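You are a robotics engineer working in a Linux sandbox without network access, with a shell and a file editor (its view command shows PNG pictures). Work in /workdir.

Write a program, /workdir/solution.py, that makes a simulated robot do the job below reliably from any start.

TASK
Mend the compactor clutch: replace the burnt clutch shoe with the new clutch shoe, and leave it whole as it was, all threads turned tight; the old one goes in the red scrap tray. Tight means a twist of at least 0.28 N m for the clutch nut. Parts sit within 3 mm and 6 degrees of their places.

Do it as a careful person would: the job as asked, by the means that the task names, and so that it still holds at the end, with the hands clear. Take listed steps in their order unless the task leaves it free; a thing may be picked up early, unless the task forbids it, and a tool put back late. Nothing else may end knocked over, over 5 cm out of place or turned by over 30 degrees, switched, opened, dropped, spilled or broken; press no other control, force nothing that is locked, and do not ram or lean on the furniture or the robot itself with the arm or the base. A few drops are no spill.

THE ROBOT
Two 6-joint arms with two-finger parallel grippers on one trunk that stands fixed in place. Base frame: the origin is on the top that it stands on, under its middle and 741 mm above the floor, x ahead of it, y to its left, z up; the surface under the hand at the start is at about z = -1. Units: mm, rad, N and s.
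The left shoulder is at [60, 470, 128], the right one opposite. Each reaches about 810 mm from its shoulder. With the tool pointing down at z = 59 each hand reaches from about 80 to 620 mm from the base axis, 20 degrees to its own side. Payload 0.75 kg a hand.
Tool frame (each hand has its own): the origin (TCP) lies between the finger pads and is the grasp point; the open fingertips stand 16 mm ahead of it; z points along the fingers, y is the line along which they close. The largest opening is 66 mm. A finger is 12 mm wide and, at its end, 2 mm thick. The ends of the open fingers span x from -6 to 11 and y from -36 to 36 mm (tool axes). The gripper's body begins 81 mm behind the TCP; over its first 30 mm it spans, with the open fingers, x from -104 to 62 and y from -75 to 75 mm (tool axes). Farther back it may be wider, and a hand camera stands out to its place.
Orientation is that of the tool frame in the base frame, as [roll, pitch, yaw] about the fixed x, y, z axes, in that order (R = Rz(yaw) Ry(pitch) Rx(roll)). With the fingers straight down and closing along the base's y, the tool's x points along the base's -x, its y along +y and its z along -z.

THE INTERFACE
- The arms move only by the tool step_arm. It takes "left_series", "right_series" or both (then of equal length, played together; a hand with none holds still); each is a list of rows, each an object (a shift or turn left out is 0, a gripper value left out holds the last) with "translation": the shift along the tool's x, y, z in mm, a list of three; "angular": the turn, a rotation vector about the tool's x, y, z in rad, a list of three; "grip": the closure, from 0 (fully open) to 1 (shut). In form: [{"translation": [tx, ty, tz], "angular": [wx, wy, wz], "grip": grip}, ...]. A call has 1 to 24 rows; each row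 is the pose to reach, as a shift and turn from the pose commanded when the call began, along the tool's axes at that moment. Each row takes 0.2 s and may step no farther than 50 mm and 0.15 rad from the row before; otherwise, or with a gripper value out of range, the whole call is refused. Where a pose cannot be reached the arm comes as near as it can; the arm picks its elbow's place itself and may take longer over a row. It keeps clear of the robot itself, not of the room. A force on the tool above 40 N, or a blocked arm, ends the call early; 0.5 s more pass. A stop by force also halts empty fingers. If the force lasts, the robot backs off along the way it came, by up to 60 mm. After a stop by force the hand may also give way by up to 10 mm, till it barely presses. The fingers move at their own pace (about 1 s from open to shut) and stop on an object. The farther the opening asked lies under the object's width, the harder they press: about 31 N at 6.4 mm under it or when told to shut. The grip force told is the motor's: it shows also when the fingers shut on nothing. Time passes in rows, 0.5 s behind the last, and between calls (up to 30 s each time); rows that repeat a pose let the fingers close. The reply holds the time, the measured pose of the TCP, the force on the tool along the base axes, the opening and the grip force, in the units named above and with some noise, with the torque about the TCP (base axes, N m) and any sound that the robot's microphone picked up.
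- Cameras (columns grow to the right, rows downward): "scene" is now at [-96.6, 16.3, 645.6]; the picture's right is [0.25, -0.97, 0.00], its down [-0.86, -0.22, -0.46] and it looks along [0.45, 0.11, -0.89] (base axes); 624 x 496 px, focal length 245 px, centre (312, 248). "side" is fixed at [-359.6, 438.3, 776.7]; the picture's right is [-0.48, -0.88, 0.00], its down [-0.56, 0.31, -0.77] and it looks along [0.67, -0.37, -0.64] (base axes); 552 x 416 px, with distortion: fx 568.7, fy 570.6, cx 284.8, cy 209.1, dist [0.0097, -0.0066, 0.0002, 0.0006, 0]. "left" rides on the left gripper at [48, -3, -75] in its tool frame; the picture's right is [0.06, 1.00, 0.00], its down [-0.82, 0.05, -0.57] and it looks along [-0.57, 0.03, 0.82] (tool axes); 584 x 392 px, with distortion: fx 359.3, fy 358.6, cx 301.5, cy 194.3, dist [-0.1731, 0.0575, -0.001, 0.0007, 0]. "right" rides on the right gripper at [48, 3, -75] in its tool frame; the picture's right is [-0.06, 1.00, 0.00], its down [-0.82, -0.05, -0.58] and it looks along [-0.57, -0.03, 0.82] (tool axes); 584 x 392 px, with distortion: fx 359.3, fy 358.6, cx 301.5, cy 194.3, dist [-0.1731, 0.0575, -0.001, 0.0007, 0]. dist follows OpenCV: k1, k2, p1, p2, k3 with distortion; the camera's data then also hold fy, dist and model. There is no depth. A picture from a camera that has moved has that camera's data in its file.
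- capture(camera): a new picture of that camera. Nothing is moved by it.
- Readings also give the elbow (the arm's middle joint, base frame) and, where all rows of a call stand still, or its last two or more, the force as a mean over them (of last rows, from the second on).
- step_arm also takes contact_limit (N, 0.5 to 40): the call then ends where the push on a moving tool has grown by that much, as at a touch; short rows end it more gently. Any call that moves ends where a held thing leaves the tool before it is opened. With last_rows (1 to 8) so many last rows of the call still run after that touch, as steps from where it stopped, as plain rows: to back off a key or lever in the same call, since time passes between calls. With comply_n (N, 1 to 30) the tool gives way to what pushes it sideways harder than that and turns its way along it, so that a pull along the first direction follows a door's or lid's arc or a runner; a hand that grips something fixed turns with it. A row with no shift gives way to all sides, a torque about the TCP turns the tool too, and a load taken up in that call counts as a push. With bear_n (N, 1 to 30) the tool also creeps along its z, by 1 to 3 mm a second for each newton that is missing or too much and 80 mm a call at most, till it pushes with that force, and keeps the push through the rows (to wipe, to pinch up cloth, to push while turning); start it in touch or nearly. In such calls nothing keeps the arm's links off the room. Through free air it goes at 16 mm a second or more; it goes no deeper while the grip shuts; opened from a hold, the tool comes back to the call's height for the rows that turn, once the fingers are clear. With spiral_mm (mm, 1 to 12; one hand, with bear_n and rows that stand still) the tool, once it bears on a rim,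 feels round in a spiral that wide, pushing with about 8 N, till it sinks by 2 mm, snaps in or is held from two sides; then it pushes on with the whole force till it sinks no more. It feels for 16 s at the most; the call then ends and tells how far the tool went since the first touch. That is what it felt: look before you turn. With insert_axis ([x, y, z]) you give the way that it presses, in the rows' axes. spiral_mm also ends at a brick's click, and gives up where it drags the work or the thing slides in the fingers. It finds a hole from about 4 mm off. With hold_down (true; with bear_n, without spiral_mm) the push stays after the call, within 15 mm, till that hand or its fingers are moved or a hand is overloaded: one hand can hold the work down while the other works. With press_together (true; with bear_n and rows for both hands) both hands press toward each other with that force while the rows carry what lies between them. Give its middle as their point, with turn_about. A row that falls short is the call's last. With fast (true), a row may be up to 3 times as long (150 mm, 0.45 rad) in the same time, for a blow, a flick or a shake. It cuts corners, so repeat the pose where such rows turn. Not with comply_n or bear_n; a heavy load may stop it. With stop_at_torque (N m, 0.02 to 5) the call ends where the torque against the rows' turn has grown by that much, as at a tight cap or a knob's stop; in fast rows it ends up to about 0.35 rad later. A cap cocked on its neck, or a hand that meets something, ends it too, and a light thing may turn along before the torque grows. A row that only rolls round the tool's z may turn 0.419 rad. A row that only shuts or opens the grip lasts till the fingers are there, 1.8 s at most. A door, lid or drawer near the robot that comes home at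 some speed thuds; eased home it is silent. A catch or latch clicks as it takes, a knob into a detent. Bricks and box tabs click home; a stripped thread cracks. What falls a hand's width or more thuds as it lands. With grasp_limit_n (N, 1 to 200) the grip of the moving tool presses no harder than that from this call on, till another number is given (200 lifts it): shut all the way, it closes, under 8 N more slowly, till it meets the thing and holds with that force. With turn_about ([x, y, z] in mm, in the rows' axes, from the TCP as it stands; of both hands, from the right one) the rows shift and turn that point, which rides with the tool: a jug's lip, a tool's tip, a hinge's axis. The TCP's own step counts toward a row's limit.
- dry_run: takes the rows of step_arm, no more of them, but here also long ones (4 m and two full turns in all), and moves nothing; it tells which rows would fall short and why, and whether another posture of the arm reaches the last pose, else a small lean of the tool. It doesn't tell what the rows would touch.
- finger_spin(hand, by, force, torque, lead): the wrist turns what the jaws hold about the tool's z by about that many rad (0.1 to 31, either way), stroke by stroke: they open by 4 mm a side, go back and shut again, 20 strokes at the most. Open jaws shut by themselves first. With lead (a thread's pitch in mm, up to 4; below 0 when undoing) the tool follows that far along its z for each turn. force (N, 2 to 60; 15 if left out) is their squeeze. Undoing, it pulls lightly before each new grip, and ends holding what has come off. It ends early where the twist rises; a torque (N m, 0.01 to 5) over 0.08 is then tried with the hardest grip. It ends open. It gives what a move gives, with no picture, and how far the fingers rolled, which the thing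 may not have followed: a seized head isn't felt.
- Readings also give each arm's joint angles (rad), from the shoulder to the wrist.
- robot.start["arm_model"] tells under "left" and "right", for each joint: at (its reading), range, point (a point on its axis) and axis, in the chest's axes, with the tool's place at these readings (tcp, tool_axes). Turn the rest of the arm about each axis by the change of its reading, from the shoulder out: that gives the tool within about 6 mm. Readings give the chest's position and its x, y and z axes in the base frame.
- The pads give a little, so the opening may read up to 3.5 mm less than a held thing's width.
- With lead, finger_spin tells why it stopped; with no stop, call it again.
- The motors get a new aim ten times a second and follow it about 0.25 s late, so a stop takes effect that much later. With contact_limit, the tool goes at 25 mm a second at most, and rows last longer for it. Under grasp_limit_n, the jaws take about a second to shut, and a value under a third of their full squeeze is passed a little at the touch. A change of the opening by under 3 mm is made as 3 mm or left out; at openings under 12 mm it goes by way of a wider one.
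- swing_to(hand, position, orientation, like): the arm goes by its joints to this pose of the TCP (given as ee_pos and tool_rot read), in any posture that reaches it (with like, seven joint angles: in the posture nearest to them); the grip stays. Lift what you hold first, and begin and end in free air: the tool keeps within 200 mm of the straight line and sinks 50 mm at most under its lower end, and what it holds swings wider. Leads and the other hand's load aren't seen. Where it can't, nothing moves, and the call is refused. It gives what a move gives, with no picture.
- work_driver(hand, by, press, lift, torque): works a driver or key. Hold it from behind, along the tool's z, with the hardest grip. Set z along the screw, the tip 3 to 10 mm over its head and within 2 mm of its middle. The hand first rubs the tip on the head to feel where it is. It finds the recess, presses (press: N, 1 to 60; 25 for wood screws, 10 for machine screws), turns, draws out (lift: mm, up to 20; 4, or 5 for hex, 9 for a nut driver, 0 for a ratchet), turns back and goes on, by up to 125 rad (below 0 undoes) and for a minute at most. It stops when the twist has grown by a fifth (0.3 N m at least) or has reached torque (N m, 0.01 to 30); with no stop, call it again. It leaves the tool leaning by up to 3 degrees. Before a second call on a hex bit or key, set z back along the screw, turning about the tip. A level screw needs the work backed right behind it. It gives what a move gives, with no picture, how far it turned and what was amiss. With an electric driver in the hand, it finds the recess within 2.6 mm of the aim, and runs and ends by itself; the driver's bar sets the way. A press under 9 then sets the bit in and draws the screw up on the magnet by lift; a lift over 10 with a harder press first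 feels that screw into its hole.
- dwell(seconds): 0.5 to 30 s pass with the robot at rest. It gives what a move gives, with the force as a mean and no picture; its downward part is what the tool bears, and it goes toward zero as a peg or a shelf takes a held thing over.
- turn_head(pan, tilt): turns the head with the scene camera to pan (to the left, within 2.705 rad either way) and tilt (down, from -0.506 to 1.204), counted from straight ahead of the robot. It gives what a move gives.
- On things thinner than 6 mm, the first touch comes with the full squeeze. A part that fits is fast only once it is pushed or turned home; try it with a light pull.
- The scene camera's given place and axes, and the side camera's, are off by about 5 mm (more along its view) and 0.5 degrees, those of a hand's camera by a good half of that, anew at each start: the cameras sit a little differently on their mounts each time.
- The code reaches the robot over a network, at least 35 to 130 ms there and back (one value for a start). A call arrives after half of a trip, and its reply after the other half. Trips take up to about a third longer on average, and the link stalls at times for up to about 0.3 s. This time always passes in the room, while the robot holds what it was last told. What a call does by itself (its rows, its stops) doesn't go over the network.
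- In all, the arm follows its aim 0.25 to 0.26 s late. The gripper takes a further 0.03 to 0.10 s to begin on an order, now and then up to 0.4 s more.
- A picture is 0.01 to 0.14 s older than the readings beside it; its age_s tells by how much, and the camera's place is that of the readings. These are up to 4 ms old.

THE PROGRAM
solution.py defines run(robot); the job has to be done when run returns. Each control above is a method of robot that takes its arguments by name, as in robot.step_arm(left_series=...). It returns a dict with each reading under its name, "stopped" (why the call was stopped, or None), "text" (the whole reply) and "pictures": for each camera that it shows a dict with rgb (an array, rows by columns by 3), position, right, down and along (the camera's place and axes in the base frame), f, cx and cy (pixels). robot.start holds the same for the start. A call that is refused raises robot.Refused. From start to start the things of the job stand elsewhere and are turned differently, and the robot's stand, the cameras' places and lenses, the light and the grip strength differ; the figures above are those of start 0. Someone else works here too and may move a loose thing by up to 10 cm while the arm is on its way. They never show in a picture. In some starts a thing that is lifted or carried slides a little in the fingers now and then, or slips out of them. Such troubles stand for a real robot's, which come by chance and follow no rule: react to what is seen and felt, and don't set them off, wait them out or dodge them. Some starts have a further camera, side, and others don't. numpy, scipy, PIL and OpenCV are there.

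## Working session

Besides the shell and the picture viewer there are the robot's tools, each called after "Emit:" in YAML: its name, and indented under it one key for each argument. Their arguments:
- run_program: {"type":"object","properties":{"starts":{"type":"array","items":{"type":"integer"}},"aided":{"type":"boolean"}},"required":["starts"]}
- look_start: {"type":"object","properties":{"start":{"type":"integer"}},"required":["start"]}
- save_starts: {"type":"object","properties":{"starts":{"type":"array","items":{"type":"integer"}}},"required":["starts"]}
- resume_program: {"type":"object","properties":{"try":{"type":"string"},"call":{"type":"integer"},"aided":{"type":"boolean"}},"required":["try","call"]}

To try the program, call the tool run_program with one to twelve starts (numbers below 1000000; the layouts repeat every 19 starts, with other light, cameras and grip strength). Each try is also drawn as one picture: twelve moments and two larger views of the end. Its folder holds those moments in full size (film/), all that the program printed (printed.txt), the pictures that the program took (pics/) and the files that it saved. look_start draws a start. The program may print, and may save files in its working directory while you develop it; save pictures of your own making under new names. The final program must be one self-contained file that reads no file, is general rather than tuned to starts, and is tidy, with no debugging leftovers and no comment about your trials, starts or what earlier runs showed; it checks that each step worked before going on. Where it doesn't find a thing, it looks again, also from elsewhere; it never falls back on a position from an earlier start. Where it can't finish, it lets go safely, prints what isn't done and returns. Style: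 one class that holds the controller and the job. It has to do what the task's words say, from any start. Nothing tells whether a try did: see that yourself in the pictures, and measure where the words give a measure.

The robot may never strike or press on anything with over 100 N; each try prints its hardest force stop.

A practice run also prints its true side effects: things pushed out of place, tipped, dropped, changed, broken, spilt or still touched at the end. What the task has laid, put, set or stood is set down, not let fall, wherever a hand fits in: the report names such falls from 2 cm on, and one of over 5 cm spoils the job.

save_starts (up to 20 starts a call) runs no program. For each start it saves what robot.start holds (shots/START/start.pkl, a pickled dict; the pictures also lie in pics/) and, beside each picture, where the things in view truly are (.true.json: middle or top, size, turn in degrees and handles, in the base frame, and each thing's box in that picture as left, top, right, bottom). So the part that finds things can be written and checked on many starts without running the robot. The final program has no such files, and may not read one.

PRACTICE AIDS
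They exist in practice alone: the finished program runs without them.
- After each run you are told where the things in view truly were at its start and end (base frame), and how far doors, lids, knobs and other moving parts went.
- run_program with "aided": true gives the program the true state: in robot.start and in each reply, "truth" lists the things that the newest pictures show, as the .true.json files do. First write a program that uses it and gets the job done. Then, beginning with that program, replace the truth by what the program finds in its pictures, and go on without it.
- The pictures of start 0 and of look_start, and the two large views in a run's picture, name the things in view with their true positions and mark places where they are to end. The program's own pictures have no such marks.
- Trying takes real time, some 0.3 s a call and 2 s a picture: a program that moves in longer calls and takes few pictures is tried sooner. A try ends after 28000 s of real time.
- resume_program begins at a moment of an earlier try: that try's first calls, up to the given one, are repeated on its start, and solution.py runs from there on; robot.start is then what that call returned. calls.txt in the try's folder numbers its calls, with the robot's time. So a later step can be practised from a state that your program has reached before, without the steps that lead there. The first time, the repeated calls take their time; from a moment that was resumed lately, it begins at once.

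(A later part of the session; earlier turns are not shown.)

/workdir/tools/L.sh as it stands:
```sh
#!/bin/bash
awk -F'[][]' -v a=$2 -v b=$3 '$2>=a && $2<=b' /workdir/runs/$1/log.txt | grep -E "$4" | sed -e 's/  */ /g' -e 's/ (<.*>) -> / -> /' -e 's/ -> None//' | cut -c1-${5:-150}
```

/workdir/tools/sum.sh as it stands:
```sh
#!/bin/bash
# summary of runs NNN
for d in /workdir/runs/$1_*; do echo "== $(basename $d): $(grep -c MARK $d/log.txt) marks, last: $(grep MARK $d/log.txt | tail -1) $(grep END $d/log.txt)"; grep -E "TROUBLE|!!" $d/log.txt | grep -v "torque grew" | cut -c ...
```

Emit:
run_program:
  starts: [57,58,59,60,61,62,63,64,65,66,67,68]

```text
start 57: the program ran to its end; ended at 1065 s after 643 calls; force stops 0; side effects: none; picture: runs/037_start57/film.png
truly, at the start (base frame, mm): clutch shoe middle [263.0, -234.0, 9.0], turned 38.0 degrees; clutch drum middle [315.0, 45.0, 78.0], turned -76.0 degrees; belt sheave middle [315.0, 45.0, 96.0], turned -76.0 degrees; cup washer middle [315.0, 45.0, 112.0], turned -76.0 degrees; clutch nut middle [315.0, 45.0, 122.0], turned 52.0 degrees; red scrap tray top [319.0, 356.0, 3.0], turned -72.0 degrees; scrap tray middle [319.0, 356.0, 17.0], turned -72.0 degrees; spanner middle [473.0, -147.0, 18.0], turned -75.0 degrees; leaflet middle [620.0, 23.0, 132.0], turned -70.0 degrees
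truly, at the end (base frame, mm): clutch shoe middle [278.0, 36.0, 55.0], turned -166.0 degrees; clutch drum middle [316.0, 45.0, 78.0], turned -81.0 degrees; belt sheave middle [316.0, 45.0, 96.0], turned -76.0 degrees; cup washer middle [316.0, 45.0, 112.0], turned -75.0 degrees; clutch nut middle [315.0, 45.0, 121.0], turned 8.0 degrees; burnt clutch shoe middle [325.0, 361.0, 13.0], turned -69.0 degrees; red scrap tray top [319.0, 356.0, 3.0], turned -72.0 degrees; scrap tray middle [319.0, 356.0, 17.0], turned -72.0 degrees; spanner middle [473.0, -147.0, 18.0], turned -75.0 degrees

start 58: the program ran to its end; ended at 1087 s after 650 calls; force stops 0; side effects: none; picture: runs/037_start58/film.png
truly, at the start (base frame, mm): clutch shoe middle [252.0, 15.0, 0.0], turned -62.0 degrees; clutch drum middle [325.0, -87.0, 69.0], turned -75.0 degrees; belt sheave middle [325.0, -87.0, 87.0], turned -75.0 degrees; cup washer middle [325.0, -87.0, 103.0], turned -75.0 degrees; clutch nut middle [325.0, -87.0, 112.0], turned -75.0 degrees; red scrap tray top [325.0, 224.0, -6.0], turned -71.0 degrees; spanner middle [485.0, -277.0, 9.0], turned -75.0 degrees; scrap tray middle [325.0, 224.0, 8.0], turned -71.0 degrees; leaflet middle [591.0, -104.0, 123.0], turned -77.0 degrees
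truly, at the end (base frame, mm): clutch shoe middle [288.0, -97.0, 46.0], turned -165.0 degrees; clutch shoe middle [352.0, -114.0, 46.0], turned -45.0 degrees; clutch shoe middle [335.0, -50.0, 46.0], turned 75.0 degrees; shoe cover middle [326.0, -87.0, 65.0], turned -76.0 degrees; clutch drum middle [325.0, -87.0, 69.0], turned -78.0 degrees; belt sheave middle [325.0, -87.0, 87.0], turned -75.0 degrees; cup washer middle [325.0, -87.0, 103.0], turned -77.0 degrees; clutch nut middle [325.0, -87.0, 112.0], turned -180.0 degrees; burnt clutch shoe middle [328.0, 217.0, 4.0], turned -70.0 degrees; red scrap tray top [325.0, 224.0, -6.0], turned -71.0 degrees; scrap tray middle [325.0, 224.0, 8.0], turned -71.0 degrees; spanner middle [485.0, -277.0, 9.0], turned -75.0 degrees

start 59: the program ran to its end; ended at 1128 s after 708 calls; force stops 0; side effects: none; picture: runs/037_start59/film.png
truly, at the start (base frame, mm): clutch shoe middle [421.0, 5.0, 8.0], turned -23.0 degrees; clutch drum middle [372.0, -115.0, 77.0], turned -80.0 degrees; belt sheave middle [372.0, -115.0, 95.0], turned -80.0 degrees; cup washer middle [372.0, -115.0, 111.0], turned -80.0 degrees; clutch nut middle [372.0, -115.0, 120.0], turned -80.0 degrees; red scrap tray top [399.0, 194.0, 2.0], turned -76.0 degrees; scrap tray middle [399.0, 194.0, 16.0], turned -76.0 degrees; spanner middle [514.0, -318.0, 17.0], turned -80.0 degrees; leaflet middle [673.0, -85.0, 131.0], turned -83.0 degrees
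truly, at the end (base frame, mm): clutch shoe middle [334.0, -121.0, 54.0], turned -170.0 degrees; clutch shoe middle [397.0, -144.0, 54.0], turned -50.0 degrees; clutch shoe middle [385.0, -79.0, 54.0], turned 70.0 degrees; shoe cover middle [372.0, -115.0, 73.0], turned -81.0 degrees; clutch drum middle [372.0, -114.0, 77.0], turned -81.0 degrees; belt sheave middle [372.0, -115.0, 95.0], turned -73.0 degrees; cup washer middle [372.0, -114.0, 111.0], turned -80.0 degrees; clutch nut middle [372.0, -115.0, 120.0], turned 173.0 degrees; burnt clutch shoe middle [411.0, 196.0, 12.0], turned -75.0 degrees; red scrap tray top [400.0, 194.0, 2.0], turned -76.0 degrees; spanner middle [514.0, -318.0, 17.0], turned -80.0 degrees; scrap tray middle [400.0, 194.0, 16.0], turned -76.0 degrees

start 60: the program ran to its end; ended at 1189 s after 719 calls; force stops 0; side effects: none; picture: runs/037_start60/film.png
truly, at the start (base frame, mm): clutch shoe middle [236.0, -73.0, 9.0], turned 154.0 degrees; clutch drum middle [336.0, -111.0, 78.0], turned -93.0 degrees; belt sheave middle [336.0, -111.0, 96.0], turned -93.0 degrees; cup washer middle [336.0, -111.0, 112.0], turned -93.0 degrees; clutch nut middle [336.0, -111.0, 123.0], turned 32.0 degrees; red scrap tray top [432.0, 184.0, 3.0], turned -89.0 degrees; scrap tray middle [432.0, 184.0, 17.0], turned -89.0 degrees; spanner middle [429.0, -342.0, 18.0], turned -93.0 degrees; leaflet middle [623.0, -250.0, 132.0], turned -96.0 degrees
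truly, at the end (base frame, mm): clutch shoe middle [298.0, -109.0, 55.0], turned 177.0 degrees; clutch drum middle [336.0, -111.0, 78.0], turned -96.0 degrees; belt sheave middle [336.0, -111.0, 96.0], turned -89.0 degrees; cup washer middle [336.0, -111.0, 112.0], turned -149.0 degrees; clutch nut middle [336.0, -111.0, 121.0], turned -57.0 degrees; burnt clutch shoe middle [445.0, 184.0, 13.0], turned -90.0 degrees; red scrap tray top [432.0, 184.0, 3.0], turned -89.0 degrees; spanner middle [429.0, -342.0, 18.0], turned -93.0 degrees; scrap tray middle [432.0, 184.0, 17.0], turned -89.0 degrees; leaflet middle [623.0, -250.0, 132.0], turned -96.0 degrees

start 61: the program ran to its end; ended at 1233 s after 701 calls; force stops 0; side effects: none; picture: runs/037_start61/film.png
truly, at the start (base frame, mm): clutch shoe middle [10.0, -127.0, 3.0], turned -130.0 degrees; clutch drum middle [295.0, -30.0, 72.0], turned -103.0 degrees; belt sheave middle [295.0, -30.0, 90.0], turned -103.0 degrees; cup washer middle [295.0, -30.0, 106.0], turned -103.0 degrees; clutch nut middle [295.0, -30.0, 117.0], turned 85.0 degrees; red scrap tray top [441.0, 244.0, -3.0], turned -99.0 degrees; leaflet middle [539.0, -158.0, 125.0], turned -103.0 degrees; spanner middle [347.0, -273.0, 12.0], turned -103.0 degrees; scrap tray middle [441.0, 244.0, 10.0], turned -99.0 degrees
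truly, at the end (base frame, mm): clutch shoe middle [258.0, -21.0, 49.0], turned 167.0 degrees; clutch drum middle [295.0, -30.0, 72.0], turned -102.0 degrees; belt sheave middle [295.0, -31.0, 90.0], turned -103.0 degrees; cup washer middle [296.0, -29.0, 106.0], turned -104.0 degrees; clutch nut middle [295.0, -30.0, 114.0], turned 78.0 degrees; burnt clutch shoe middle [449.0, 246.0, 7.0], turned -100.0 degrees; red scrap tray top [441.0, 244.0, -3.0], turned -99.0 degrees; spanner middle [347.0, -273.0, 12.0], turned -103.0 degrees; scrap tray middle [441.0, 244.0, 10.0], turned -99.0 degrees; leaflet middle [539.0, -158.0, 125.0], turned -103.0 degrees

start 62: the program ran to its end; ended at 1070 s after 670 calls; force stops 0; side effects: none; picture: runs/037_start62/film.png
truly, at the start (base frame, mm): clutch shoe middle [462.0, 39.0, 9.0], turned 75.0 degrees; clutch drum middle [361.0, -63.0, 78.0], turned -88.0 degrees; belt sheave middle [361.0, -63.0, 96.0], turned -88.0 degrees; cup washer middle [361.0, -63.0, 112.0], turned -88.0 degrees; clutch nut middle [361.0, -63.0, 123.0], turned 106.0 degrees; red scrap tray top [431.0, 239.0, 3.0], turned -84.0 degrees; scrap tray middle [431.0, 239.0, 16.0], turned -84.0 degrees; spanner middle [473.0, -284.0, 18.0], turned -88.0 degrees; leaflet middle [644.0, -123.0, 132.0], turned -93.0 degrees
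truly, at the end (base frame, mm): clutch shoe middle [322.0, -64.0, 55.0], turned -178.0 degrees; clutch drum middle [361.0, -63.0, 78.0], turned 154.0 degrees; belt sheave middle [360.0, -63.0, 96.0], turned -88.0 degrees; cup washer middle [361.0, -63.0, 112.0], turned -36.0 degrees; clutch nut middle [361.0, -63.0, 121.0], turned 120.0 degrees; burnt clutch shoe middle [437.0, 241.0, 13.0], turned -85.0 degrees; red scrap tray top [431.0, 239.0, 3.0], turned -84.0 degrees; spanner middle [473.0, -284.0, 18.0], turned -88.0 degrees; scrap tray middle [431.0, 239.0, 16.0], turned -84.0 degrees

start 63: the program ran to its end; ended at 972 s after 622 calls; force stops 0; side effects: none; picture: runs/037_start63/film.png
truly, at the start (base frame, mm): clutch shoe middle [210.0, -254.0, 1.0], turned -20.0 degrees; clutch drum middle [266.0, -21.0, 70.0], turned -78.0 degrees; belt sheave middle [266.0, -21.0, 88.0], turned -78.0 degrees; cup washer middle [266.0, -21.0, 104.0], turned -78.0 degrees; clutch nut middle [266.0, -21.0, 116.0], turned -133.0 degrees; red scrap tray top [279.0, 290.0, -5.0], turned -74.0 degrees; scrap tray middle [279.0, 290.0, 8.0], turned -74.0 degrees; leaflet middle [560.0, -9.0, 123.0], turned -73.0 degrees; spanner middle [417.0, -218.0, 10.0], turned -77.0 degrees
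truly, at the end (base frame, mm): clutch shoe middle [228.0, -29.0, 47.0], turned -167.0 degrees; clutch drum middle [266.0, -21.0, 70.0], turned -81.0 degrees; belt sheave middle [266.0, -21.0, 88.0], turned -74.0 degrees; cup washer middle [266.0, -20.0, 104.0], turned -78.0 degrees; clutch nut middle [266.0, -21.0, 113.0], turned -165.0 degrees; burnt clutch shoe middle [279.0, 295.0, 5.0], turned -75.0 degrees; red scrap tray top [280.0, 290.0, -5.0], turned -74.0 degrees; scrap tray middle [280.0, 290.0, 8.0], turned -74.0 degrees; spanner middle [417.0, -218.0, 10.0], turned -77.0 degrees

start 64: the program ran to its end; ended at 1110 s after 673 calls; force stops 0; side effects: none; picture: runs/037_start64/film.png
truly, at the start (base frame, mm): clutch shoe middle [167.0, -228.0, 3.0], turned -109.0 degrees; clutch drum middle [251.0, -79.0, 72.0], turned -102.0 degrees; belt sheave middle [251.0, -79.0, 90.0], turned -102.0 degrees; cup washer middle [251.0, -79.0, 106.0], turned -102.0 degrees; clutch nut middle [251.0, -79.0, 118.0], turned 163.0 degrees; red scrap tray top [389.0, 199.0, -3.0], turned -98.0 degrees; leaflet middle [526.0, -191.0, 126.0], turned -102.0 degrees; spanner middle [309.0, -320.0, 12.0], turned -101.0 degrees; scrap tray middle [389.0, 199.0, 11.0], turned -98.0 degrees
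truly, at the end (base frame, mm): clutch shoe middle [213.0, -71.0, 49.0], turned 168.0 degrees; clutch shoe middle [277.0, -50.0, 49.0], turned 48.0 degrees; shoe cover middle [251.0, -79.0, 68.0], turned -79.0 degrees; clutch drum middle [251.0, -79.0, 72.0], turned -101.0 degrees; belt sheave middle [251.0, -79.0, 90.0], turned -101.0 degrees; cup washer middle [251.0, -78.0, 106.0], turned -101.0 degrees; clutch nut middle [251.0, -79.0, 115.0], turned 132.0 degrees; burnt clutch shoe middle [390.0, 197.0, 7.0], turned -99.0 degrees; red scrap tray top [389.0, 199.0, -3.0], turned -98.0 degrees; spanner middle [309.0, -320.0, 12.0], turned -101.0 degrees; leaflet middle [526.0, -191.0, 126.0], turned -102.0 degrees; scrap tray middle [389.0, 199.0, 11.0], turned -98.0 degrees

start 65: the program ran to its end; ended at 1315 s after 734 calls; force stops 0; side effects: none; picture: runs/037_start65/film.png
truly, at the start (base frame, mm): clutch shoe middle [52.0, -192.0, 5.0], turned 58.0 degrees; clutch drum middle [274.0, -63.0, 74.0], turned -104.0 degrees; belt sheave middle [274.0, -63.0, 92.0], turned -104.0 degrees; cup washer middle [274.0, -63.0, 108.0], turned -104.0 degrees; clutch nut middle [274.0, -63.0, 117.0], turned -104.0 degrees; red scrap tray top [426.0, 207.0, -1.0], turned -100.0 degrees; spanner middle [320.0, -307.0, 14.0], turned -104.0 degrees; leaflet middle [527.0, -230.0, 128.0], turned -107.0 degrees; scrap tray middle [426.0, 207.0, 13.0], turned -100.0 degrees
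truly, at the end (base frame, mm): clutch shoe middle [237.0, -53.0, 51.0], turned 166.0 degrees; clutch drum middle [274.0, -63.0, 74.0], turned -106.0 degrees; belt sheave middle [275.0, -63.0, 92.0], turned -78.0 degrees; cup washer middle [274.0, -63.0, 108.0], turned -110.0 degrees; clutch nut middle [274.0, -63.0, 117.0], turned 125.0 degrees; burnt clutch shoe middle [431.0, 207.0, 9.0], turned -100.0 degrees; red scrap tray top [426.0, 207.0, -1.0], turned -100.0 degrees; spanner middle [320.0, -307.0, 14.0], turned -104.0 degrees; leaflet middle [527.0, -230.0, 128.0], turned -107.0 degrees; scrap tray middle [426.0, 207.0, 13.0], turned -100.0 degrees

start 66: the program ran to its end; ended at 1097 s after 621 calls; force stops 0; side effects: none; picture: runs/037_start66/film.png
truly, at the start (base frame, mm): clutch shoe middle [256.0, -199.0, 0.0], turned 50.0 degrees; clutch drum middle [242.0, -60.0, 69.0], turned -89.0 degrees; belt sheave middle [242.0, -60.0, 87.0], turned -89.0 degrees; cup washer middle [242.0, -60.0, 103.0], turned -89.0 degrees; clutch nut middle [242.0, -60.0, 114.0], turned -22.0 degrees; red scrap tray top [316.0, 241.0, -6.0], turned -85.0 degrees; scrap tray middle [316.0, 241.0, 8.0], turned -85.0 degrees; spanner middle [351.0, -283.0, 9.0], turned -89.0 degrees; leaflet middle [557.0, -75.0, 123.0], turned -86.0 degrees
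truly, at the end (base frame, mm): clutch shoe middle [203.0, -61.0, 46.0], turned -179.0 degrees; clutch drum middle [242.0, -60.0, 69.0], turned -124.0 degrees; belt sheave middle [243.0, -60.0, 87.0], turned -88.0 degrees; cup washer middle [242.0, -60.0, 103.0], turned -87.0 degrees; clutch nut middle [242.0, -60.0, 112.0], turned -44.0 degrees; burnt clutch shoe middle [317.0, 240.0, 4.0], turned -84.0 degrees; red scrap tray top [316.0, 241.0, -6.0], turned -85.0 degrees; spanner middle [351.0, -283.0, 9.0], turned -89.0 degrees; scrap tray middle [316.0, 241.0, 8.0], turned -85.0 degrees

start 67: the program ran to its end; ended at 1641 s after 880 calls; force stops 2, the hardest at 48 N; side effects: none; picture: runs/037_start67/film.png
truly, at the start (base frame, mm): clutch shoe middle [197.0, -382.0, 9.0], turned 133.0 degrees; clutch drum middle [270.0, -142.0, 78.0], turned -103.0 degrees; belt sheave middle [270.0, -142.0, 96.0], turned -103.0 degrees; cup washer middle [270.0, -142.0, 112.0], turned -103.0 degrees; clutch nut middle [270.0, -142.0, 121.0], turned -103.0 degrees; red scrap tray top [414.0, 133.0, 3.0], turned -99.0 degrees; spanner middle [323.0, -385.0, 18.0], turned -102.0 degrees; leaflet middle [576.0, -155.0, 131.0], turned -105.0 degrees; scrap tray middle [414.0, 133.0, 16.0], turned -99.0 degrees
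truly, at the end (base frame, mm): clutch shoe middle [233.0, -134.0, 55.0], turned 167.0 degrees; shoe cover middle [270.0, -142.0, 74.0], turned -74.0 degrees; clutch drum middle [270.0, -142.0, 78.0], turned -102.0 degrees; belt sheave middle [270.0, -142.0, 96.0], turned -134.0 degrees; cup washer middle [270.0, -143.0, 112.0], turned -103.0 degrees; clutch nut middle [270.0, -142.0, 121.0], turned -118.0 degrees; burnt clutch shoe middle [418.0, 130.0, 13.0], turned -100.0 degrees; red scrap tray top [415.0, 132.0, 3.0], turned -99.0 degrees; spanner middle [323.0, -385.0, 18.0], turned -102.0 degrees; scrap tray middle [415.0, 132.0, 16.0], turned -99.0 degrees; leaflet middle [576.0, -155.0, 131.0], turned -105.0 degrees

start 68: the program ran to its end; ended at 1129 s after 659 calls; force stops 0; side effects: none; picture: runs/037_start68/film.png
truly, at the start (base frame, mm): clutch shoe middle [354.0, -232.0, 0.0], turned 166.0 degrees; clutch drum middle [310.0, -66.0, 69.0], turned -89.0 degrees; belt sheave middle [310.0, -66.0, 87.0], turned -89.0 degrees; cup washer middle [310.0, -66.0, 103.0], turned -89.0 degrees; clutch nut middle [310.0, -66.0, 115.0], turned -139.0 degrees; red scrap tray top [382.0, 236.0, -6.0], turned -85.0 degrees; scrap tray middle [382.0, 236.0, 8.0], turned -85.0 degrees; spanner middle [420.0, -288.0, 9.0], turned -88.0 degrees; leaflet middle [606.0, 15.0, 123.0], turned -88.0 degrees
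truly, at the end (base frame, mm): clutch shoe middle [271.0, -66.0, 46.0], turned -179.0 degrees; clutch drum middle [310.0, -65.0, 69.0], turned -93.0 degrees; belt sheave middle [310.0, -65.0, 87.0], turned -121.0 degrees; cup washer middle [309.0, -66.0, 103.0], turned -63.0 degrees; clutch nut middle [310.0, -66.0, 112.0], turned 173.0 degrees; burnt clutch shoe middle [386.0, 231.0, 4.0], turned -85.0 degrees; red scrap tray top [382.0, 236.0, -6.0], turned -85.0 degrees; spanner middle [420.0, -288.0, 9.0], turned -88.0 degrees; scrap tray middle [382.0, 236.0, 8.0], turned -85.0 degrees
```

```bash
cd /workdir && rm -rf old/src_v037; cp -r src old/src_v037; tools/sum.sh 037 140 14; cat tools/tight.py; python3 tools/tight.py 037; ls runs/037_start57
```

```text
== 037_start57: 12 marks, last: [523] MARK nut on the clutch t=867 [643] END real 908 cpu 49
[255]   !! force [-3.2  5.1 17.9]
== 037_start58: 12 marks, last: [537] MARK nut on the clutch t=893 [650] END real 935 cpu 48
== 037_start59: 12 marks, last: [586] MARK nut on the clutch t=934 [708] END real 956 cpu 50
== 037_start60: 12 marks, last: [512] MARK nut on the clutch t=829 [719] END real 1000 cpu 65
[528]   !! step_arm stopped in row 5 (right hand): the held thing left the tool; the commanded pose is now the measured one
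[528]  TROUBLE in travel the nut slipped from the fingers | r [-17.8 -90.  113.6] t0.6 F[-1.9 -1.  -0.8] Tz-0.01 gap0.0/13.1
== 037_start61: 12 marks, last: [573] MARK nut on the clutch t=1030 [701] END real 1121 cpu 160
== 037_start62: 12 marks, last: [551] MARK nut on the clutch t=876 [670] END real 868 cpu 29
== 037_start63: 12 marks, last: [503] MARK nut on the clutch t=780 [622] END real 817 cpu 28
[246]   !! force [-3.3 -2.9 17.5]
== 037_start64: 12 marks, last: [553] MARK nut on the clutch t=908 [673] END real 909 cpu 35
[131]   !! force [-0.6 -4.9 19.5]
[237]   !! step_arm stopped in row 1 (right hand): the held thing left the tool; the commanded pose is now the measured one
[237]  TROUBLE in slide the cover slipped from the fingers | r [  0.5   3.8 149.5] t0.4 F[ 0.5  0.9 -1.4] Tz0.04 gap0.0/25.6
== 037_start65: 12 marks, last: [613] MARK nut on the clutch t=1107 [734] END real 1088 cpu 88
[187]   !! force [-3.1 -4.7 17.2]
[342]   !! step_arm stopped in row 7 (right hand): the held thing left the tool; the commanded pose is now the measured one
[342]  TROUBLE in travel the new shoe slipped from the fingers | r [-162.5  -82.5   72. ] t0.6 F[-0.2 -2.3 -0.3] Tz-0.02 gap0.0/25.4
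[365]   !! step_arm stopped in row 5 (right hand): the held thing left the tool; the commanded pose is now the measured one
[365]  TROUBLE in travel the new shoe slipped from the fingers | r [-192.1 -106.4   65.7] t0.8 F[-0.3  1.3 -1. ] Tz0.0 gap0.0/25.5
[431]   !! step_arm stopped in row 6 (right hand): the held thing left the tool; the commanded pose is now the measured one
[431]  TROUBLE in travel the cover slipped from the fingers | r [-151.5  -19.7   61.4] t0.4 F[ 0.   0.8 -1.3] Tz0.0 gap0.0/0.0
== 037_start66: 12 marks, last: [507] MARK nut on the clutch t=896 [621] END real 917 cpu 55
== 037_start67: 12 marks, last: [720] MARK nut on the clutch t=1353 [880] END real 1368 cpu 162
[167]   !! step_arm stopped in row 4 (right hand): the held thing left the tool; the commanded pose is now the measured one
[167]  TROUBLE in slide the sheave slipped from the fingers | r [  2.2   3.  141.4] t0.2 F[ 0.1 -0.5  0.1] Tz-0.03 gap36.3/0.0
[168]   !! step_arm stops so far: 1, the hardest at 48 N stopped in row 6 (right hand): the force on the tool passed its limit at 48 N (the 
[168]  TROUBLE in travel the right arm stopped: stopped in row 6 (right hand): the force on the tool passed its limit at 48 N (the readings 
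[169]   !! step_arm stops so far: 2, the hardest at 48 N stopped in row 6 (right hand): the force on the tool passed its limit at 47 N (the 
[169]  TROUBLE in travel the right arm stopped: stopped in row 6 (right hand): the force on the tool passed its limit at 47 N (the readings 
[170]  !! step_arm stops so far: 2, the hardest at 48 N
[171]  !! step_arm stops so far: 2, the hardest at 48 N
[172]   !! step_arm stops so far: 2, the hardest at 48 N
[173]   !! step_arm stops so far: 2, the hardest at 48 N
[175]   !! step_arm stops so far: 2, the hardest at 48 N
[177]   !! step_arm stops so far: 2, the hardest at 48 N
[178]   !! step_arm stops so far: 2, the hardest at 48 N
[180]   !! step_arm stops so far: 2, the hardest at 48 N
== 037_start68: 12 marks, last: [537] MARK nut on the clutch t=926 [659] END real 964 cpu 69
[276]  TROUBLE in travel the left arm cannot reach [271. -73. 150.] | l [-41.3  -4.   97.5] t12.4 F[-0.3  1.8 -3.3] Tz0.04 gap22.6/26.7 part
# tight.py NNN: idle twist, and the peak twists of each tightening grip
import sys,glob,re
for d in sorted(glob.glob(f'/workdir/runs/{sys.argv[1]}_*')):
    t=open(d+'/log.txt').read()
    if '> pull_tight' not in t: print(d[14:],'no tightening'); continue
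    out=[]
    for g in t[t.index('> pull_tight'):].split('grasp nut')[1:]:
        z=[float(x) for x in re.findall(r'turn_nut.*? Tz(\S+)',g)]; f=re.search(r'gap\S+/(\S+)',g)[1]
        out.append(f'grip {f} n{len(z)} {z[-4:]}')
    print(d[14:],*out)
037_start57 grip 28.9 n5 [0.31, 0.33, 0.37, 0.4]
037_start58 grip 32.4 n4 [0.2, 0.3, 0.43, 0.43]
037_start59 grip 33.5 n4 [0.26, 0.43, 0.43, 0.43]
037_start60 grip 22.3 n7 [0.37, 0.33, 0.37, 0.39] grip 22.0 n3 [0.33, 0.38, 0.48]
037_start61 grip 24.8 n6 [0.3, 0.37, 0.36, 0.42]
037_start62 grip 32.9 n4 [0.16, 0.37, 0.51, 0.51]
037_start63 grip 33.2 n3 [0.26, 0.43, 0.43]
037_start64 grip 33.1 n4 [0.33, 0.37, 0.38, 0.5]
037_start65 grip 33.0 n3 [0.3, 0.5, 0.47]
037_start66 grip 27.1 n4 [0.22, 0.35, 0.43, 0.45]
037_start67 grip 33.0 n4 [0.22, 0.39, 0.44, 0.42]
037_start68 grip 26.9 n4 [0.16, 0.4, 0.42, 0.42]
calls.txt
film
film.png
log.txt
p
pics
printed.txt
solution.py
v
```

```bash
cd /workdir; tools/L.sh 037_start67 150 260 . 175 | grep -v "stops so far: 2, the hardest at 48 N$" | grep -vE "settle|where" | head -70; sed -n 160,175p runs/037_start67/calls.txt | cut -c1-200
```

```text
[151] travel <[ 223.6 -317.1 57.2] y-138 t180.0> | r [ -45.3 -174.4 59.2] t0.3 F[2. 1.2 0.6] Tz-0.02 gap53.4/0.1
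[153] see washer:up sup 0.89 n 104 [ -8.4 -149.1 -0.1] y-0.0 t0.2
[153] MARK sheave on the table t=265
[153] > find sheave
[154] travel <[ 270.4 -193.9 160.7] y-82 t180.0> | r [ 0.2 -51.3 159.5] t0.3 F[-2.3 -2.1 -0.8] Tz-0.05 gap65.9/0.1
[155] see sheave:up sup 0.93 n 160 [ 0.1 0.1 86.5] y76.0 t0.3
[156] plan sheave on the table () -> (right grip(w58 back[-0. -0. 1.] rest0 c0.0) on the table <[ 140. -216. -1.9] y0 t0.0>) | r [ 0.2 -51.3 159.5] t0.3 F[-2.3 -2.1 -0.8] Tz-0
[156] > take sheave grip(w58 back[-0. -0. 1.] rest0 c0.0)
[159] travel <[ 271.4 -140.1 131.6] y-134 t179.7> | r [ 2.3 1.7 133.6] t0.2 F[0.7 0.2 1. ] Tz0.02 gap65.9/0.0
[160] see sheave sup 0.92 n 149 [ 0.5 -0.1 86.1] y75.9 t0.3
[163] grasp sheave | r [ 2.1 2.5 114.8] t0.2 F[-0.3 -0.3 1.6] Tz-0.02 gap57.3/32.5
[167] !! step_arm stopped in row 4 (right hand): the held thing left the tool; the commanded pose is now the measured one
[167] TROUBLE in slide the sheave slipped from the fingers | r [ 2.2 3. 141.4] t0.2 F[ 0.1 -0.5 0.1] Tz-0.03 gap36.3/0.0
[167] > find sheave
[168] !! step_arm stops so far: 1, the hardest at 48 N stopped in row 6 (right hand): the force on the tool passed its limit at 48 N (the readings are from after the stop); th
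[168] TROUBLE in travel the right arm stopped: stopped in row 6 (right hand): the force on the tool passed its limit at 48 N (the readings are from after the stop); the comman
[169] !! step_arm stops so far: 2, the hardest at 48 N stopped in row 6 (right hand): the force on the tool passed its limit at 47 N (the readings are from after the stop); th
[169] TROUBLE in travel the right arm stopped: stopped in row 6 (right hand): the force on the tool passed its limit at 47 N (the readings are from after the stop); the comman
[171] let_go | r [ 1.7 5. 141.8] t1.9 F[ 1.4 1.5 -0.3] Tz0.03 gap65.5/0.1
[171] > find sheave
[173] travel <[ 237.3 -182.1 187.1] y-123 t180.0> | r [-33.4 -39.4 190.8] t0.5 F[0.4 1.6 0.3] Tz-0.04 gap65.5/0.2
[174] see sheave:up sup 0.99 n 135 [ 0.2 0. 85.8] y77.8 t0.1
[175] travel <[ 300. -446.5 300. ] y180 t180.0> | r [ 30.2 -305. 300.9] t1.2 F[-1.3 0.3 -1.5] Tz-0.05 gap65.5/0.1
[176] strays sheave ns -> ([ 230.24 -397.01 9.08] [ 163.4 -381.28 9.08]) 
[178] travel <[ 303.9 -180.9 187.1] y-42 t180.0> | r [ 32.8 -35.7 190.9] t0.6 F[-1. -2.3 -1.3] Tz-0.02 gap65.5/0.1
[179] see sheave:any sup 0.87 n 152 [-0.5 -0.1 86.2] y77.3 t0.4
[180] travel <[ 270. -194.1 160.6] y-82 t180.0> | r [ -0.8 -51.1 162.5] t0.3 F[0.1 2.1 0.2] Tz0.01 gap65.5/0.1
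[181] see sheave:any sup 0.97 n 167 [-0.3 -0.2 86.3] y77.1 t0.4
[182] plan sheave on the table -> (right grip(w58 back[-0. -0. 1.] rest0 c0.0) on the table <[ 140. -216. -1.9] y0 t0.0>) | r [ -0.8 -51.1 162.5] t0.3 F[0.1 2.1 0.2] Tz0.01 ga
[182] > take sheave grip(w58 back[-0. -0. 1.] rest0 c0.0)
[185] travel <[ 269.6 -139.8 131.4] y-103 t179.6> | r [ 0.3 1.9 134.3] t0.4 F[-0.1 0.5 0.9] Tz-0.01 gap65.5/0.0
[186] see sheave sup 0.97 n 158 [-0.1 -0.7 86.5] y77.1 t0.4
[189] grasp sheave | r [ 0.1 0.7 114.4] t0.2 F[-1.1 -1. 3.3] Tz0.06 gap57.3/32.6
[198] slide to (50.40) -> 49.49 | r [ 0.9 0.1 163.9] t0.3 F[-0.5 -1.4 -3.6] Tz0.02 gap57.3/32.3 part[ 0.6 -1.4 136. ]
[198] > put on the table <[ 140. -216. -1.9] y0 t0.0>
[201] travel <[ 140. -214.5 42.9] y-90 t179.7> | r [-128.7 -71.4 43.8] t0.7 F[ 0. 0.5 -0.6] Tz0.05 gap57.3/32.3 part[-128.6 -73.1 16. ]
[202] see sheave sup 0.95 n 143 [-128.5 -73. 15.8] y90.3 t0.4
[202] held [ 1.37 -0.04 28.2 ] t0.2 change [-0.02 -0.02 0.33] [ 0.02 0.11 -0.04] True
[207] slide to (-20) -> 0.21 | r [-129.2 -71.4 28.4] t0.2 F[-1.1 -4.1 12.3] Tz-0.02 gap57.3/32.9 part[-129.1 -72.9 0.2]
[209] let_go | r [-128.9 -71.2 28.5] t0.3 F[0.3 0.1 0. ] Tz0.0 gap65.9/0.0
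[210] > find sheave
[212] travel <[ 119.3 -262.4 74.4] y-107 t180.0> | r [-150.4 -120.3 76. ] t0.4 F[0.3 2. 0.4] Tz0.04 gap65.9/0.0
[213] see sheave:up sup 0.97 n 175 [-128.8 -72.8 0.8] y-1.9 t0.6
[213] MARK drum on the table t=360
[213] > find drum
[214] travel <[ 225.7 -198. 169.2] y-123 t180.0> | r [-43.4 -56.8 169.7] t0.3 F[-0.9 -1.9 -1.4] Tz0.03 gap65.9/0.0
[215] see drum:up sup 0.90 n 231 [ 0.1 -0.3 49.1] y77.5 t0.2
[216] plan drum on the table () -> (right grip(w30 back[-0. -0. 1.] rest0 c0.0) on the table <[ 40. -176. -1.9] y0 t0.0>) | r [-43.4 -56.8 169.7] t0.3 F[-0.9 -1.9 -1.4] Tz0.03
[216] > take drum grip(w30 back[-0. -0. 1.] rest0 c0.0)
[219] travel <[ 271.5 -140.1 131.9] y-133 t179.8> | r [ 1.4 2.2 132.8] t0.5 F[1.2 2.4 0.6] Tz0.03 gap44.1/0.1
[220] see drum sup 0.88 n 128 [ 0.2 -0.6 49.1] y77.5 t0.2
[223] grasp drum | r [ 2. 1.7 106.7] t0.1 F[-0.6 0.4 2.9] Tz0.01 gap29.6/32.8
[237] slide to (87.78) -> 87.09 | r [ 1.8 2.2 193.8] t0.4 F[ 0.4 0.2 -6.3] Tz-0.05 gap29.6/33.1 part[ -0.4 0. 136.2]
[237] > put on the table <[ 40. -176. -1.9] y0 t0.0>
[240] travel <[ 40. -173. 72.6] y-90 t179.8> | r [-228.5 -30.7 76. ] t0.2 F[ 0.7 0.3 -3.6] Tz0.02 gap29.6/32.5 part[-228.1 -33.6 18.4]
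[241] see drum sup 0.94 n 129 [-228. -33.3 18.4] y120.2 t0.3
[241] held [ 3.26 -0.17 57.65] t0.2 change [0.22 0.07 0.09] [0.07 0.02 0.06] True
[247] slide to (-20) -> 0.51 | r [-229.4 -29.8 58.2] t0.3 F[-0.3 -3.8 13.9] Tz0.01 gap29.6/33.5 part[-229.2 -32.8 0.5]
[249] let_go | r [-229.3 -29.7 58.2] t0.3 F[ 0.6 -0.6 0.2] Tz0.02 gap43.7/0.1
[250] > find drum
[252] travel <[ 38. -245.9 120.2] y-86 t180.0> | r [-232.6 -105.1 123.4] t0.3 F[ 0. 2.2 -0.1] Tz0.0 gap43.7/0.1
[254] see drum:up sup 0.93 n 258 [-229.5 -32.5 0.5] y-0.0 t0.1
[254] MARK cover on the table t=422
[254] > find cover
[255] travel <[ 271.3 -206.5 156.1] y-82 t180.0> | r [ 1. -63.5 156.6] t1.1 F[-1.6 -1.7 -1.1] Tz0.01 gap65.5/0.1
[256] see cover:up sup 0.92 n 190 [-0.1 -0.1 67.4] y77.5 t0.5
[257] plan cover on the table () -> (right grip(w33.6 back[-0. -0. 1.] rest0 c0.0) on the table <[132. -76. -1.9] y0 t0.0>) | r [ 1. -63.5 156.6] t1.1 F[-1.6 -1.7 -1.1] Tz0.01
[257] > take cover grip(w33.6 back[-0. -0. 1.] rest0 c0.0)
[260] travel <[ 271. -140.3 106.2] y-133 t179.5> | r [ 1.7 2.8 108.9] t0.6 F[-0.2 1.2 0.5] Tz0.02 gap47.6/0.0
160 275.6 s capture
161 276.7 s step_arm
162 279.1 s step_arm
163 280.5 s step_arm
164 281.9 s step_arm
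165 283.4 s step_arm
166 284.8 s step_arm
167 286.2 s step_arm
168 287.9 s step_arm
169 289.7 s step_arm
170 291.1 s step_arm
171 292.9 s step_arm
172 294.8 s step_arm
173 296.9 s step_arm
174 297.0 s capture
175 301.2 s step_arm
```

```bash
cd /workdir && tools/L.sh 037_start68 255 330 . 200 | grep -vE "settle|where" | head -24; echo; for r in 57 58 59 60 61 62 63 64 65 66 67 68; do echo "$r: $(grep -c strays runs/037_start$r/log.txt) $(grep -B3 strays runs/037_start$r/log.txt | grep -E 'see' | cut -c1-70 | sed 's/  */ /g' | head -3| tr '\n' ';')"; done
```

```text
[255] travel <[215.1 -89.4 125.3] y-158 t180.0> | r [-96.7 -20.2 134.6] t0.3 F[-0.3 -0.6 0.9] Tz0.01 gap65.5/0.0
[256] see burnt_shoe:up sup 0.87 n 201 [-37.4 -0.5 45.7] y-179.1 t0.5
[256] plan burnt shoe in the scrap tray () -> (left grip(w22.8 back[ 0.12 -0. 0.99] rest0 c0.5) in the scrap tray None) | r [-96.7 -20.2 134.6] t0.3 F[-0.3 -0.6 0.9] Tz0.01 gap65.5/0.0
[256] > take burnt shoe grip(w22.8 back[ 0.12 -0. 0.99] rest0 c0.5)
[257] travel <[ 300. -446.6 300. ] y180 t180.0> | r [ -10.5 -376. 310.1] t1.3 F[-1.3 -0.3 -1.1] Tz-0.01 gap65.5/0.1
[261] travel <[270.9 -72.4 80. ] y91 t166.9> | l [-43.2 -5.5 88. ] t13.1 F[ 0.6 -5.2 -0.1] Tz-0.02 gap30.9/0.1
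[262] see burnt_shoe sup 0.88 n 174 [-37.6 -0.4 45.8] y-179.3 t0.3
[272] grasp burnt shoe | l [-41.5 -3.6 75.7] t12.7 F[-1.1 1. 0.9] Tz0.05 gap23.7/26.8
[276] slide to (22.73) -> 21.79 | l [-41.3 -4. 97.5] t12.4 F[-0.3 1.8 -3.3] Tz0.04 gap22.6/26.7 part[-37.5 -0.8 67.6]
[276] > put in the scrap tray None
[276] TROUBLE in travel the left arm cannot reach [271. -73. 150.] | l [-41.3 -4. 97.5] t12.4 F[-0.3 1.8 -3.3] Tz0.04 gap22.6/26.7 part[-37.5 -0.8 67.6]
[278] slide to (8.00) -> 10.28 | l [-41.9 -3.9 107.7] t14.0 F[-1.6 4.4 -2.9] Tz0.04 gap22.6/26.6 part[-37.3 -0.7 77.8]
[279] > put on the table <[260. 72. -10.3] y0 t0.0>
[281] travel <[256.1 68.8 36.6] y90 t167.6> | l [-56.8 138.1 47.1] t12.5 F[ 0.9 -0.3 0. ] Tz-0.01 gap22.6/27.1 part[-52.9 141.3 17.1]
[282] see burnt_shoe sup 0.93 n 168 [-51.4 141.1 14.5] y-179.1 t5.4
[282] held [ 3.03 -1.96 32.65] t7.0 change [-0.23 0.72 2.6 ] [0.08 5.41 0.83] True
[286] slide to (-20) -> 0.81 | l [-53.3 136. 33.5] t7.3 F[-1. 3. 10.3] Tz-0.01 gap22.9/27.0 part[-51.1 138.7 0.8]
[288] let_go | l [-53.6 136.3 33.4] t7.3 F[ 0.3 1.1 -0.2] Tz-0.01 gap30.7/0.2
[289] > find burnt shoe
[291] travel <[204. 92.1 72.7] y157 t180.0> | l [-108.1 161.8 85.2] t0.5 F[ 1.5 -2.6 0.1] Tz-0.05 gap30.7/0.2
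[293] see burnt_shoe:up sup 0.96 n 216 [-51.2 137.7 -0.3] y179.8 t0.1
[293] plan burnt shoe in the scrap tray -> (left grip(w22.8 back[-0. -0. 1.] rest0 c0.0) in the scrap tray None) | l [-108.1 161.8 85.2] t0.5 F[ 1.2 -2.9 -0.2] Tz-0.06 gap65.8/0.0
[293] > take burnt shoe grip(w22.8 back[-0. -0. 1.] rest0 c0.0)
[296] travel <[261. 65.9 34.4] y90 t179.9> | l [-50.7 133.4 47.1] t0.4 F[ 1.2 -2.3 -0.3] Tz0.07 gap38.7/0.1

57: 1 [308] see new_shoe:up sup 0.93 n 178 [ -54.8 -280.4 1.2] y37.9 t0.;
58: 1 [343] see new_shoe:up sup 0.96 n 224 [-73.9 101.1 0.9] y-61.7 t0.2;
59: 1 [352] see new_shoe:up sup 0.97 n 227 [ 48.3 120.3 0.6] y-22.5 t0.4;
60: 3 [325] see new_shoe:up sup 0.99 n 213 [-101.1 36.7 1. ] y154.3 t0;[534] see nut:up sup 0.44 n 54 [ -42.2 -111.6 -1.7] y-3.9 t0.2;[570] see nut:up sup 0.88 n 106 [-149.5 30.8 0.9] y-1.3 t0.1;
61: 2 [306] see new_shoe:up sup 0.93 n 200 [-286.2 -93. 1.2] y-129.9 t;[329] see new_shoe:any sup 0.39 n 84 [ 58.5 -35.7 -0.4] y-12.7 t2.0;
62: 0 
63: 0 
64: 1 [243] see cover:up sup 0.87 n 186 [-2.1 -1. 71.5] y80.2 t0.1;
65: 4 [322] see new_shoe:up sup 0.95 n 213 [-223.8 -128.8 0.7] y58.2 t0.;[348] see new_shoe:up sup 0.97 n 227 [-194.5 -107.2 0.4] y70.0 t0.;[371] see new_shoe:up sup 0.95 n 234 [-196.6 -118.3 0.6] y81.4 t0.;
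66: 2 [299] see new_shoe:up sup 0.96 n 223 [ 11.8 -138.8 0.6] y49.2 t0.;[380] see none;
67: 8 [174] see sheave:up sup 0.99 n 135 [ 0.2 0. 85.8] y77.8 t0.1;[365] see burnt_shoe:up sup 0.56 n 130 [150.5 270.5 2.9] y-100.2 t0;[431] see none;
68: 2 [327] see burnt_shoe:up sup 0.43 n 104 [ 74.1 294.8 4.6] y-85.2 t0.;[338] see new_shoe:up sup 1.00 n 225 [ 42.8 -168. 0.1] y164.9 t0;
```

```bash
cd /workdir && P="see|strays|MARK|find|plan"; tools/L.sh 037_start61 303 345 "$P" 130; echo; tools/L.sh 037_start66 376 395 "$P" 130; echo; tools/L.sh 037_start67 362 600 "see.*:|see none|strays|MARK|TROUBLE" 110; echo; tools/L.sh 037_start68 325 336 "$P" 130
```

```text
[303] see burnt_shoe:up sup 0.91 n 214 [150.8 276.9 3.6] y-99.7 t0.7
[303] MARK new shoe on the clutch t=485
[303] > find new shoe
[306] see new_shoe:up sup 0.93 n 200 [-286.2 -93. 1.2] y-129.9 t0.5
[308] strays new shoe ns -> ([ 30.1 -121.95 4.41] [388.46 -35.32 4.41] [ 179.74 -157.4 4.41]) 
[311] see new_shoe:any sup 0.94 n 222 [-286.2 -92.1 1.7] y-129.8 t0.6
[313] see new_shoe:any sup 0.41 n 76 [-320. -79.9 -0.3] y-86.9 t0.2
[315] see new_shoe:any sup 0.41 n 92 [-317.7 -79.2 0.2] y-86.2 t0.1
[317] see new_shoe:any sup 0.42 n 95 [-317.7 -78.8 -0.3] y-85.8 t0.3
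[319] see new_shoe:any sup 0.37 n 67 [-311.3 -85.7 27.8] y-146.4 t86.8
[321] see new_shoe:any sup 0.38 n 74 [-269.6 -53.9 16.4] y-31.4 t30.9
[323] see none
[325] see none
[327] see new_shoe:any sup 0.54 n 102 [ 57.6 -20.8 21.9] y94.3 t76.1
[329] see new_shoe:any sup 0.39 n 84 [ 58.5 -35.7 -0.4] y-12.7 t2.0
[331] strays new shoe ns -> ([ 10.41 -121.95 4.41] [-64.41 -98.33 4.41] [388.46 -35.32 4.41] [ 179.74 -157.4 4.41]) 
[334] see new_shoe:any sup 0.41 n 93 [-317.9 -78.7 -0.2] y-85.7 t0.6
[336] see new_shoe:any sup 0.36 n 61 [-328.5 -81.7 1.1] y52.4 t1.3
[338] see new_shoe:any sup 0.96 n 151 [-344.7 -68.1 1. ] y-130.1 t0.5
[340] see new_shoe:any sup 0.95 n 197 [-344.8 -69.6 1.9] y-129.9 t0.7
[341] plan new shoe on the clutch () -> (right grip(w22.8 back[0.11 0.43 0.9 ] rest0 c2.6) on the table <[152. 0. -5.6] y0 t0.0>) 

[378] see cover:up sup 0.86 n 177 [ 0.3 -0.4 67.5] y90.5 t0.5
[378] MARK drum on the clutch t=678
[378] > find drum
[380] see none
[382] strays drum ns -> ([ 190.54 -304.81 20.01] [ 224.87 -209.44 20.01] [ 137.13 -217.07 20.01] [ 102.8 -304.81 20.01] [ 278.28 -
[384] see none
[386] see drum:any sup 0.38 n 83 [ 53.1 -232. 89.5] y-86.8 t123.9
[389] see none
[392] see none
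[394] see drum:any sup 0.94 n 259 [ -35.5 -247.2 0.1] y-0.3 t0.2

[365] see burnt_shoe:up sup 0.56 n 130 [150.5 270.5 2.9] y-100.2 t0.5
[367] strays burnt shoe ns -> ([ 211.07 -393.71 8.08] [ -17.33 -212.56 8.08] [ 348.9 -188.93 8.08] [ -25.21 -1
[370] see burnt_shoe:any sup 0.49 n 115 [152.7 271.6 5.7] y-100.3 t1.1
[373] see burnt_shoe:any sup 0.87 n 201 [146.9 274.1 5.4] y-99.8 t0.2
[373] MARK new shoe on the clutch t=636
[378] see new_shoe:up sup 0.84 n 196 [ -74.3 -240.1 0.6] y133.4 t1.7
[381] strays new shoe ns -> ([ 211.07 -389.77 8.08] [ -17.33 -208.62 8.08] [ 348.9 -188.93 8.08] [ -25.21 -133
[383] see new_shoe:any sup 0.97 n 208 [ -74.5 -240. -0.2] y133.4 t0.3
[385] see new_shoe:any sup 0.96 n 217 [ -74.2 -239.8 -0.1] y133.5 t0.1
[410] see new_shoe:up sup 1.00 n 220 [-32.4 146.1 0.1] y179.5 t0.2
[425] TROUBLE in travel the new shoe slipped from the fingers | r [-34.6 61.4 115. ] t0.9 F[ 2.2 2.7 -0.4] Tz0
[431] see none
[433] strays new shoe ns -> ([ 203.19 -389.77 8.08] [191.38 -27.48 8.08] [ -17.33 -208.62 8.08] [ 348.9 -188.9
[436] see new_shoe:any sup 0.55 n 121 [-1. 38. 46.6] y92.4 t1.4
[438] see new_shoe:any sup 0.58 n 110 [ 1.2 74.9 21.4] y-52.7 t70.9
[440] see new_shoe:any sup 0.89 n 201 [-74.2 115. 0.4] y-16.2 t0.3
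[442] see new_shoe:any sup 0.89 n 185 [-74.1 113.9 0.1] y-16.2 t0.4
[473] see new_shoe:up sup 0.39 n 93 [ 21.7 -450.6 -5.5] y-0.5 t0.3
[475] strays new shoe ns -> ([ 203.19 -389.77 8.08] [ 301.64 -594.55 8.08] [ -17.33 -200.75 8.08] [ 348.9 -188
[478] see new_shoe:any sup 0.84 n 186 [ 22.4 -450.4 11.3] y22.0 t91.0
[481] see new_shoe:any sup 0.90 n 197 [ 22.9 -450.3 11.5] y75.9 t90.2
[513] see new_shoe:up sup 0.96 n 209 [ -4.9 147.7 -0.1] y-150.6 t0.3
[516] strays new shoe ns -> ([ 203.19 -389.77 8.08] [258.33 4.03 8.08] [ -17.33 -212.56 8.08] [ 65.37 -98.36 8
[518] see new_shoe:any sup 0.97 n 196 [ -6.2 147.8 0.6] y-150.5 t0.1
[520] see new_shoe:any sup 0.99 n 227 [ -6.6 148.2 0.3] y-150.4 t0.3
[555] see new_shoe:up sup 0.98 n 213 [-37.3 9.1 46. ] y167.4 t0.3
[555] MARK cover on the clutch t=1088
[557] see cover:up sup 0.91 n 196 [-173.1 47.1 1. ] y0.0 t0.2
[560] strays cover ns -> ([ 204.23 -395.06 5.93] [ 89.64 -94.76 5.93] [ -17.05 -201.45 5.93] [ 350.43 -181.69 
[563] see cover:any sup 0.92 n 191 [-173. 45.7 -0.6] y2.1 t0.1
[565] see cover:any sup 0.89 n 201 [-173.1 45.3 -0.8] y-0.4 t0.3

[327] see burnt_shoe:up sup 0.43 n 104 [ 74.1 294.8 4.6] y-85.2 t0.8
[329] strays burnt shoe ns -> ([345.38 3.92 -0.32] [ 353.25 -228.42 -0.32] [404.45 -78.77 -0.32] [ 239.05 -275.67 -0.32] [270.55 3
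[332] see burnt_shoe:any sup 0.64 n 119 [ 76.6 284.8 7.8] y-85.0 t31.1
[335] see burnt_shoe:any sup 0.86 n 199 [ 80.1 296.8 5.5] y-85.0 t0.4
[335] MARK new shoe on the clutch t=581
[335] > find new shoe
```

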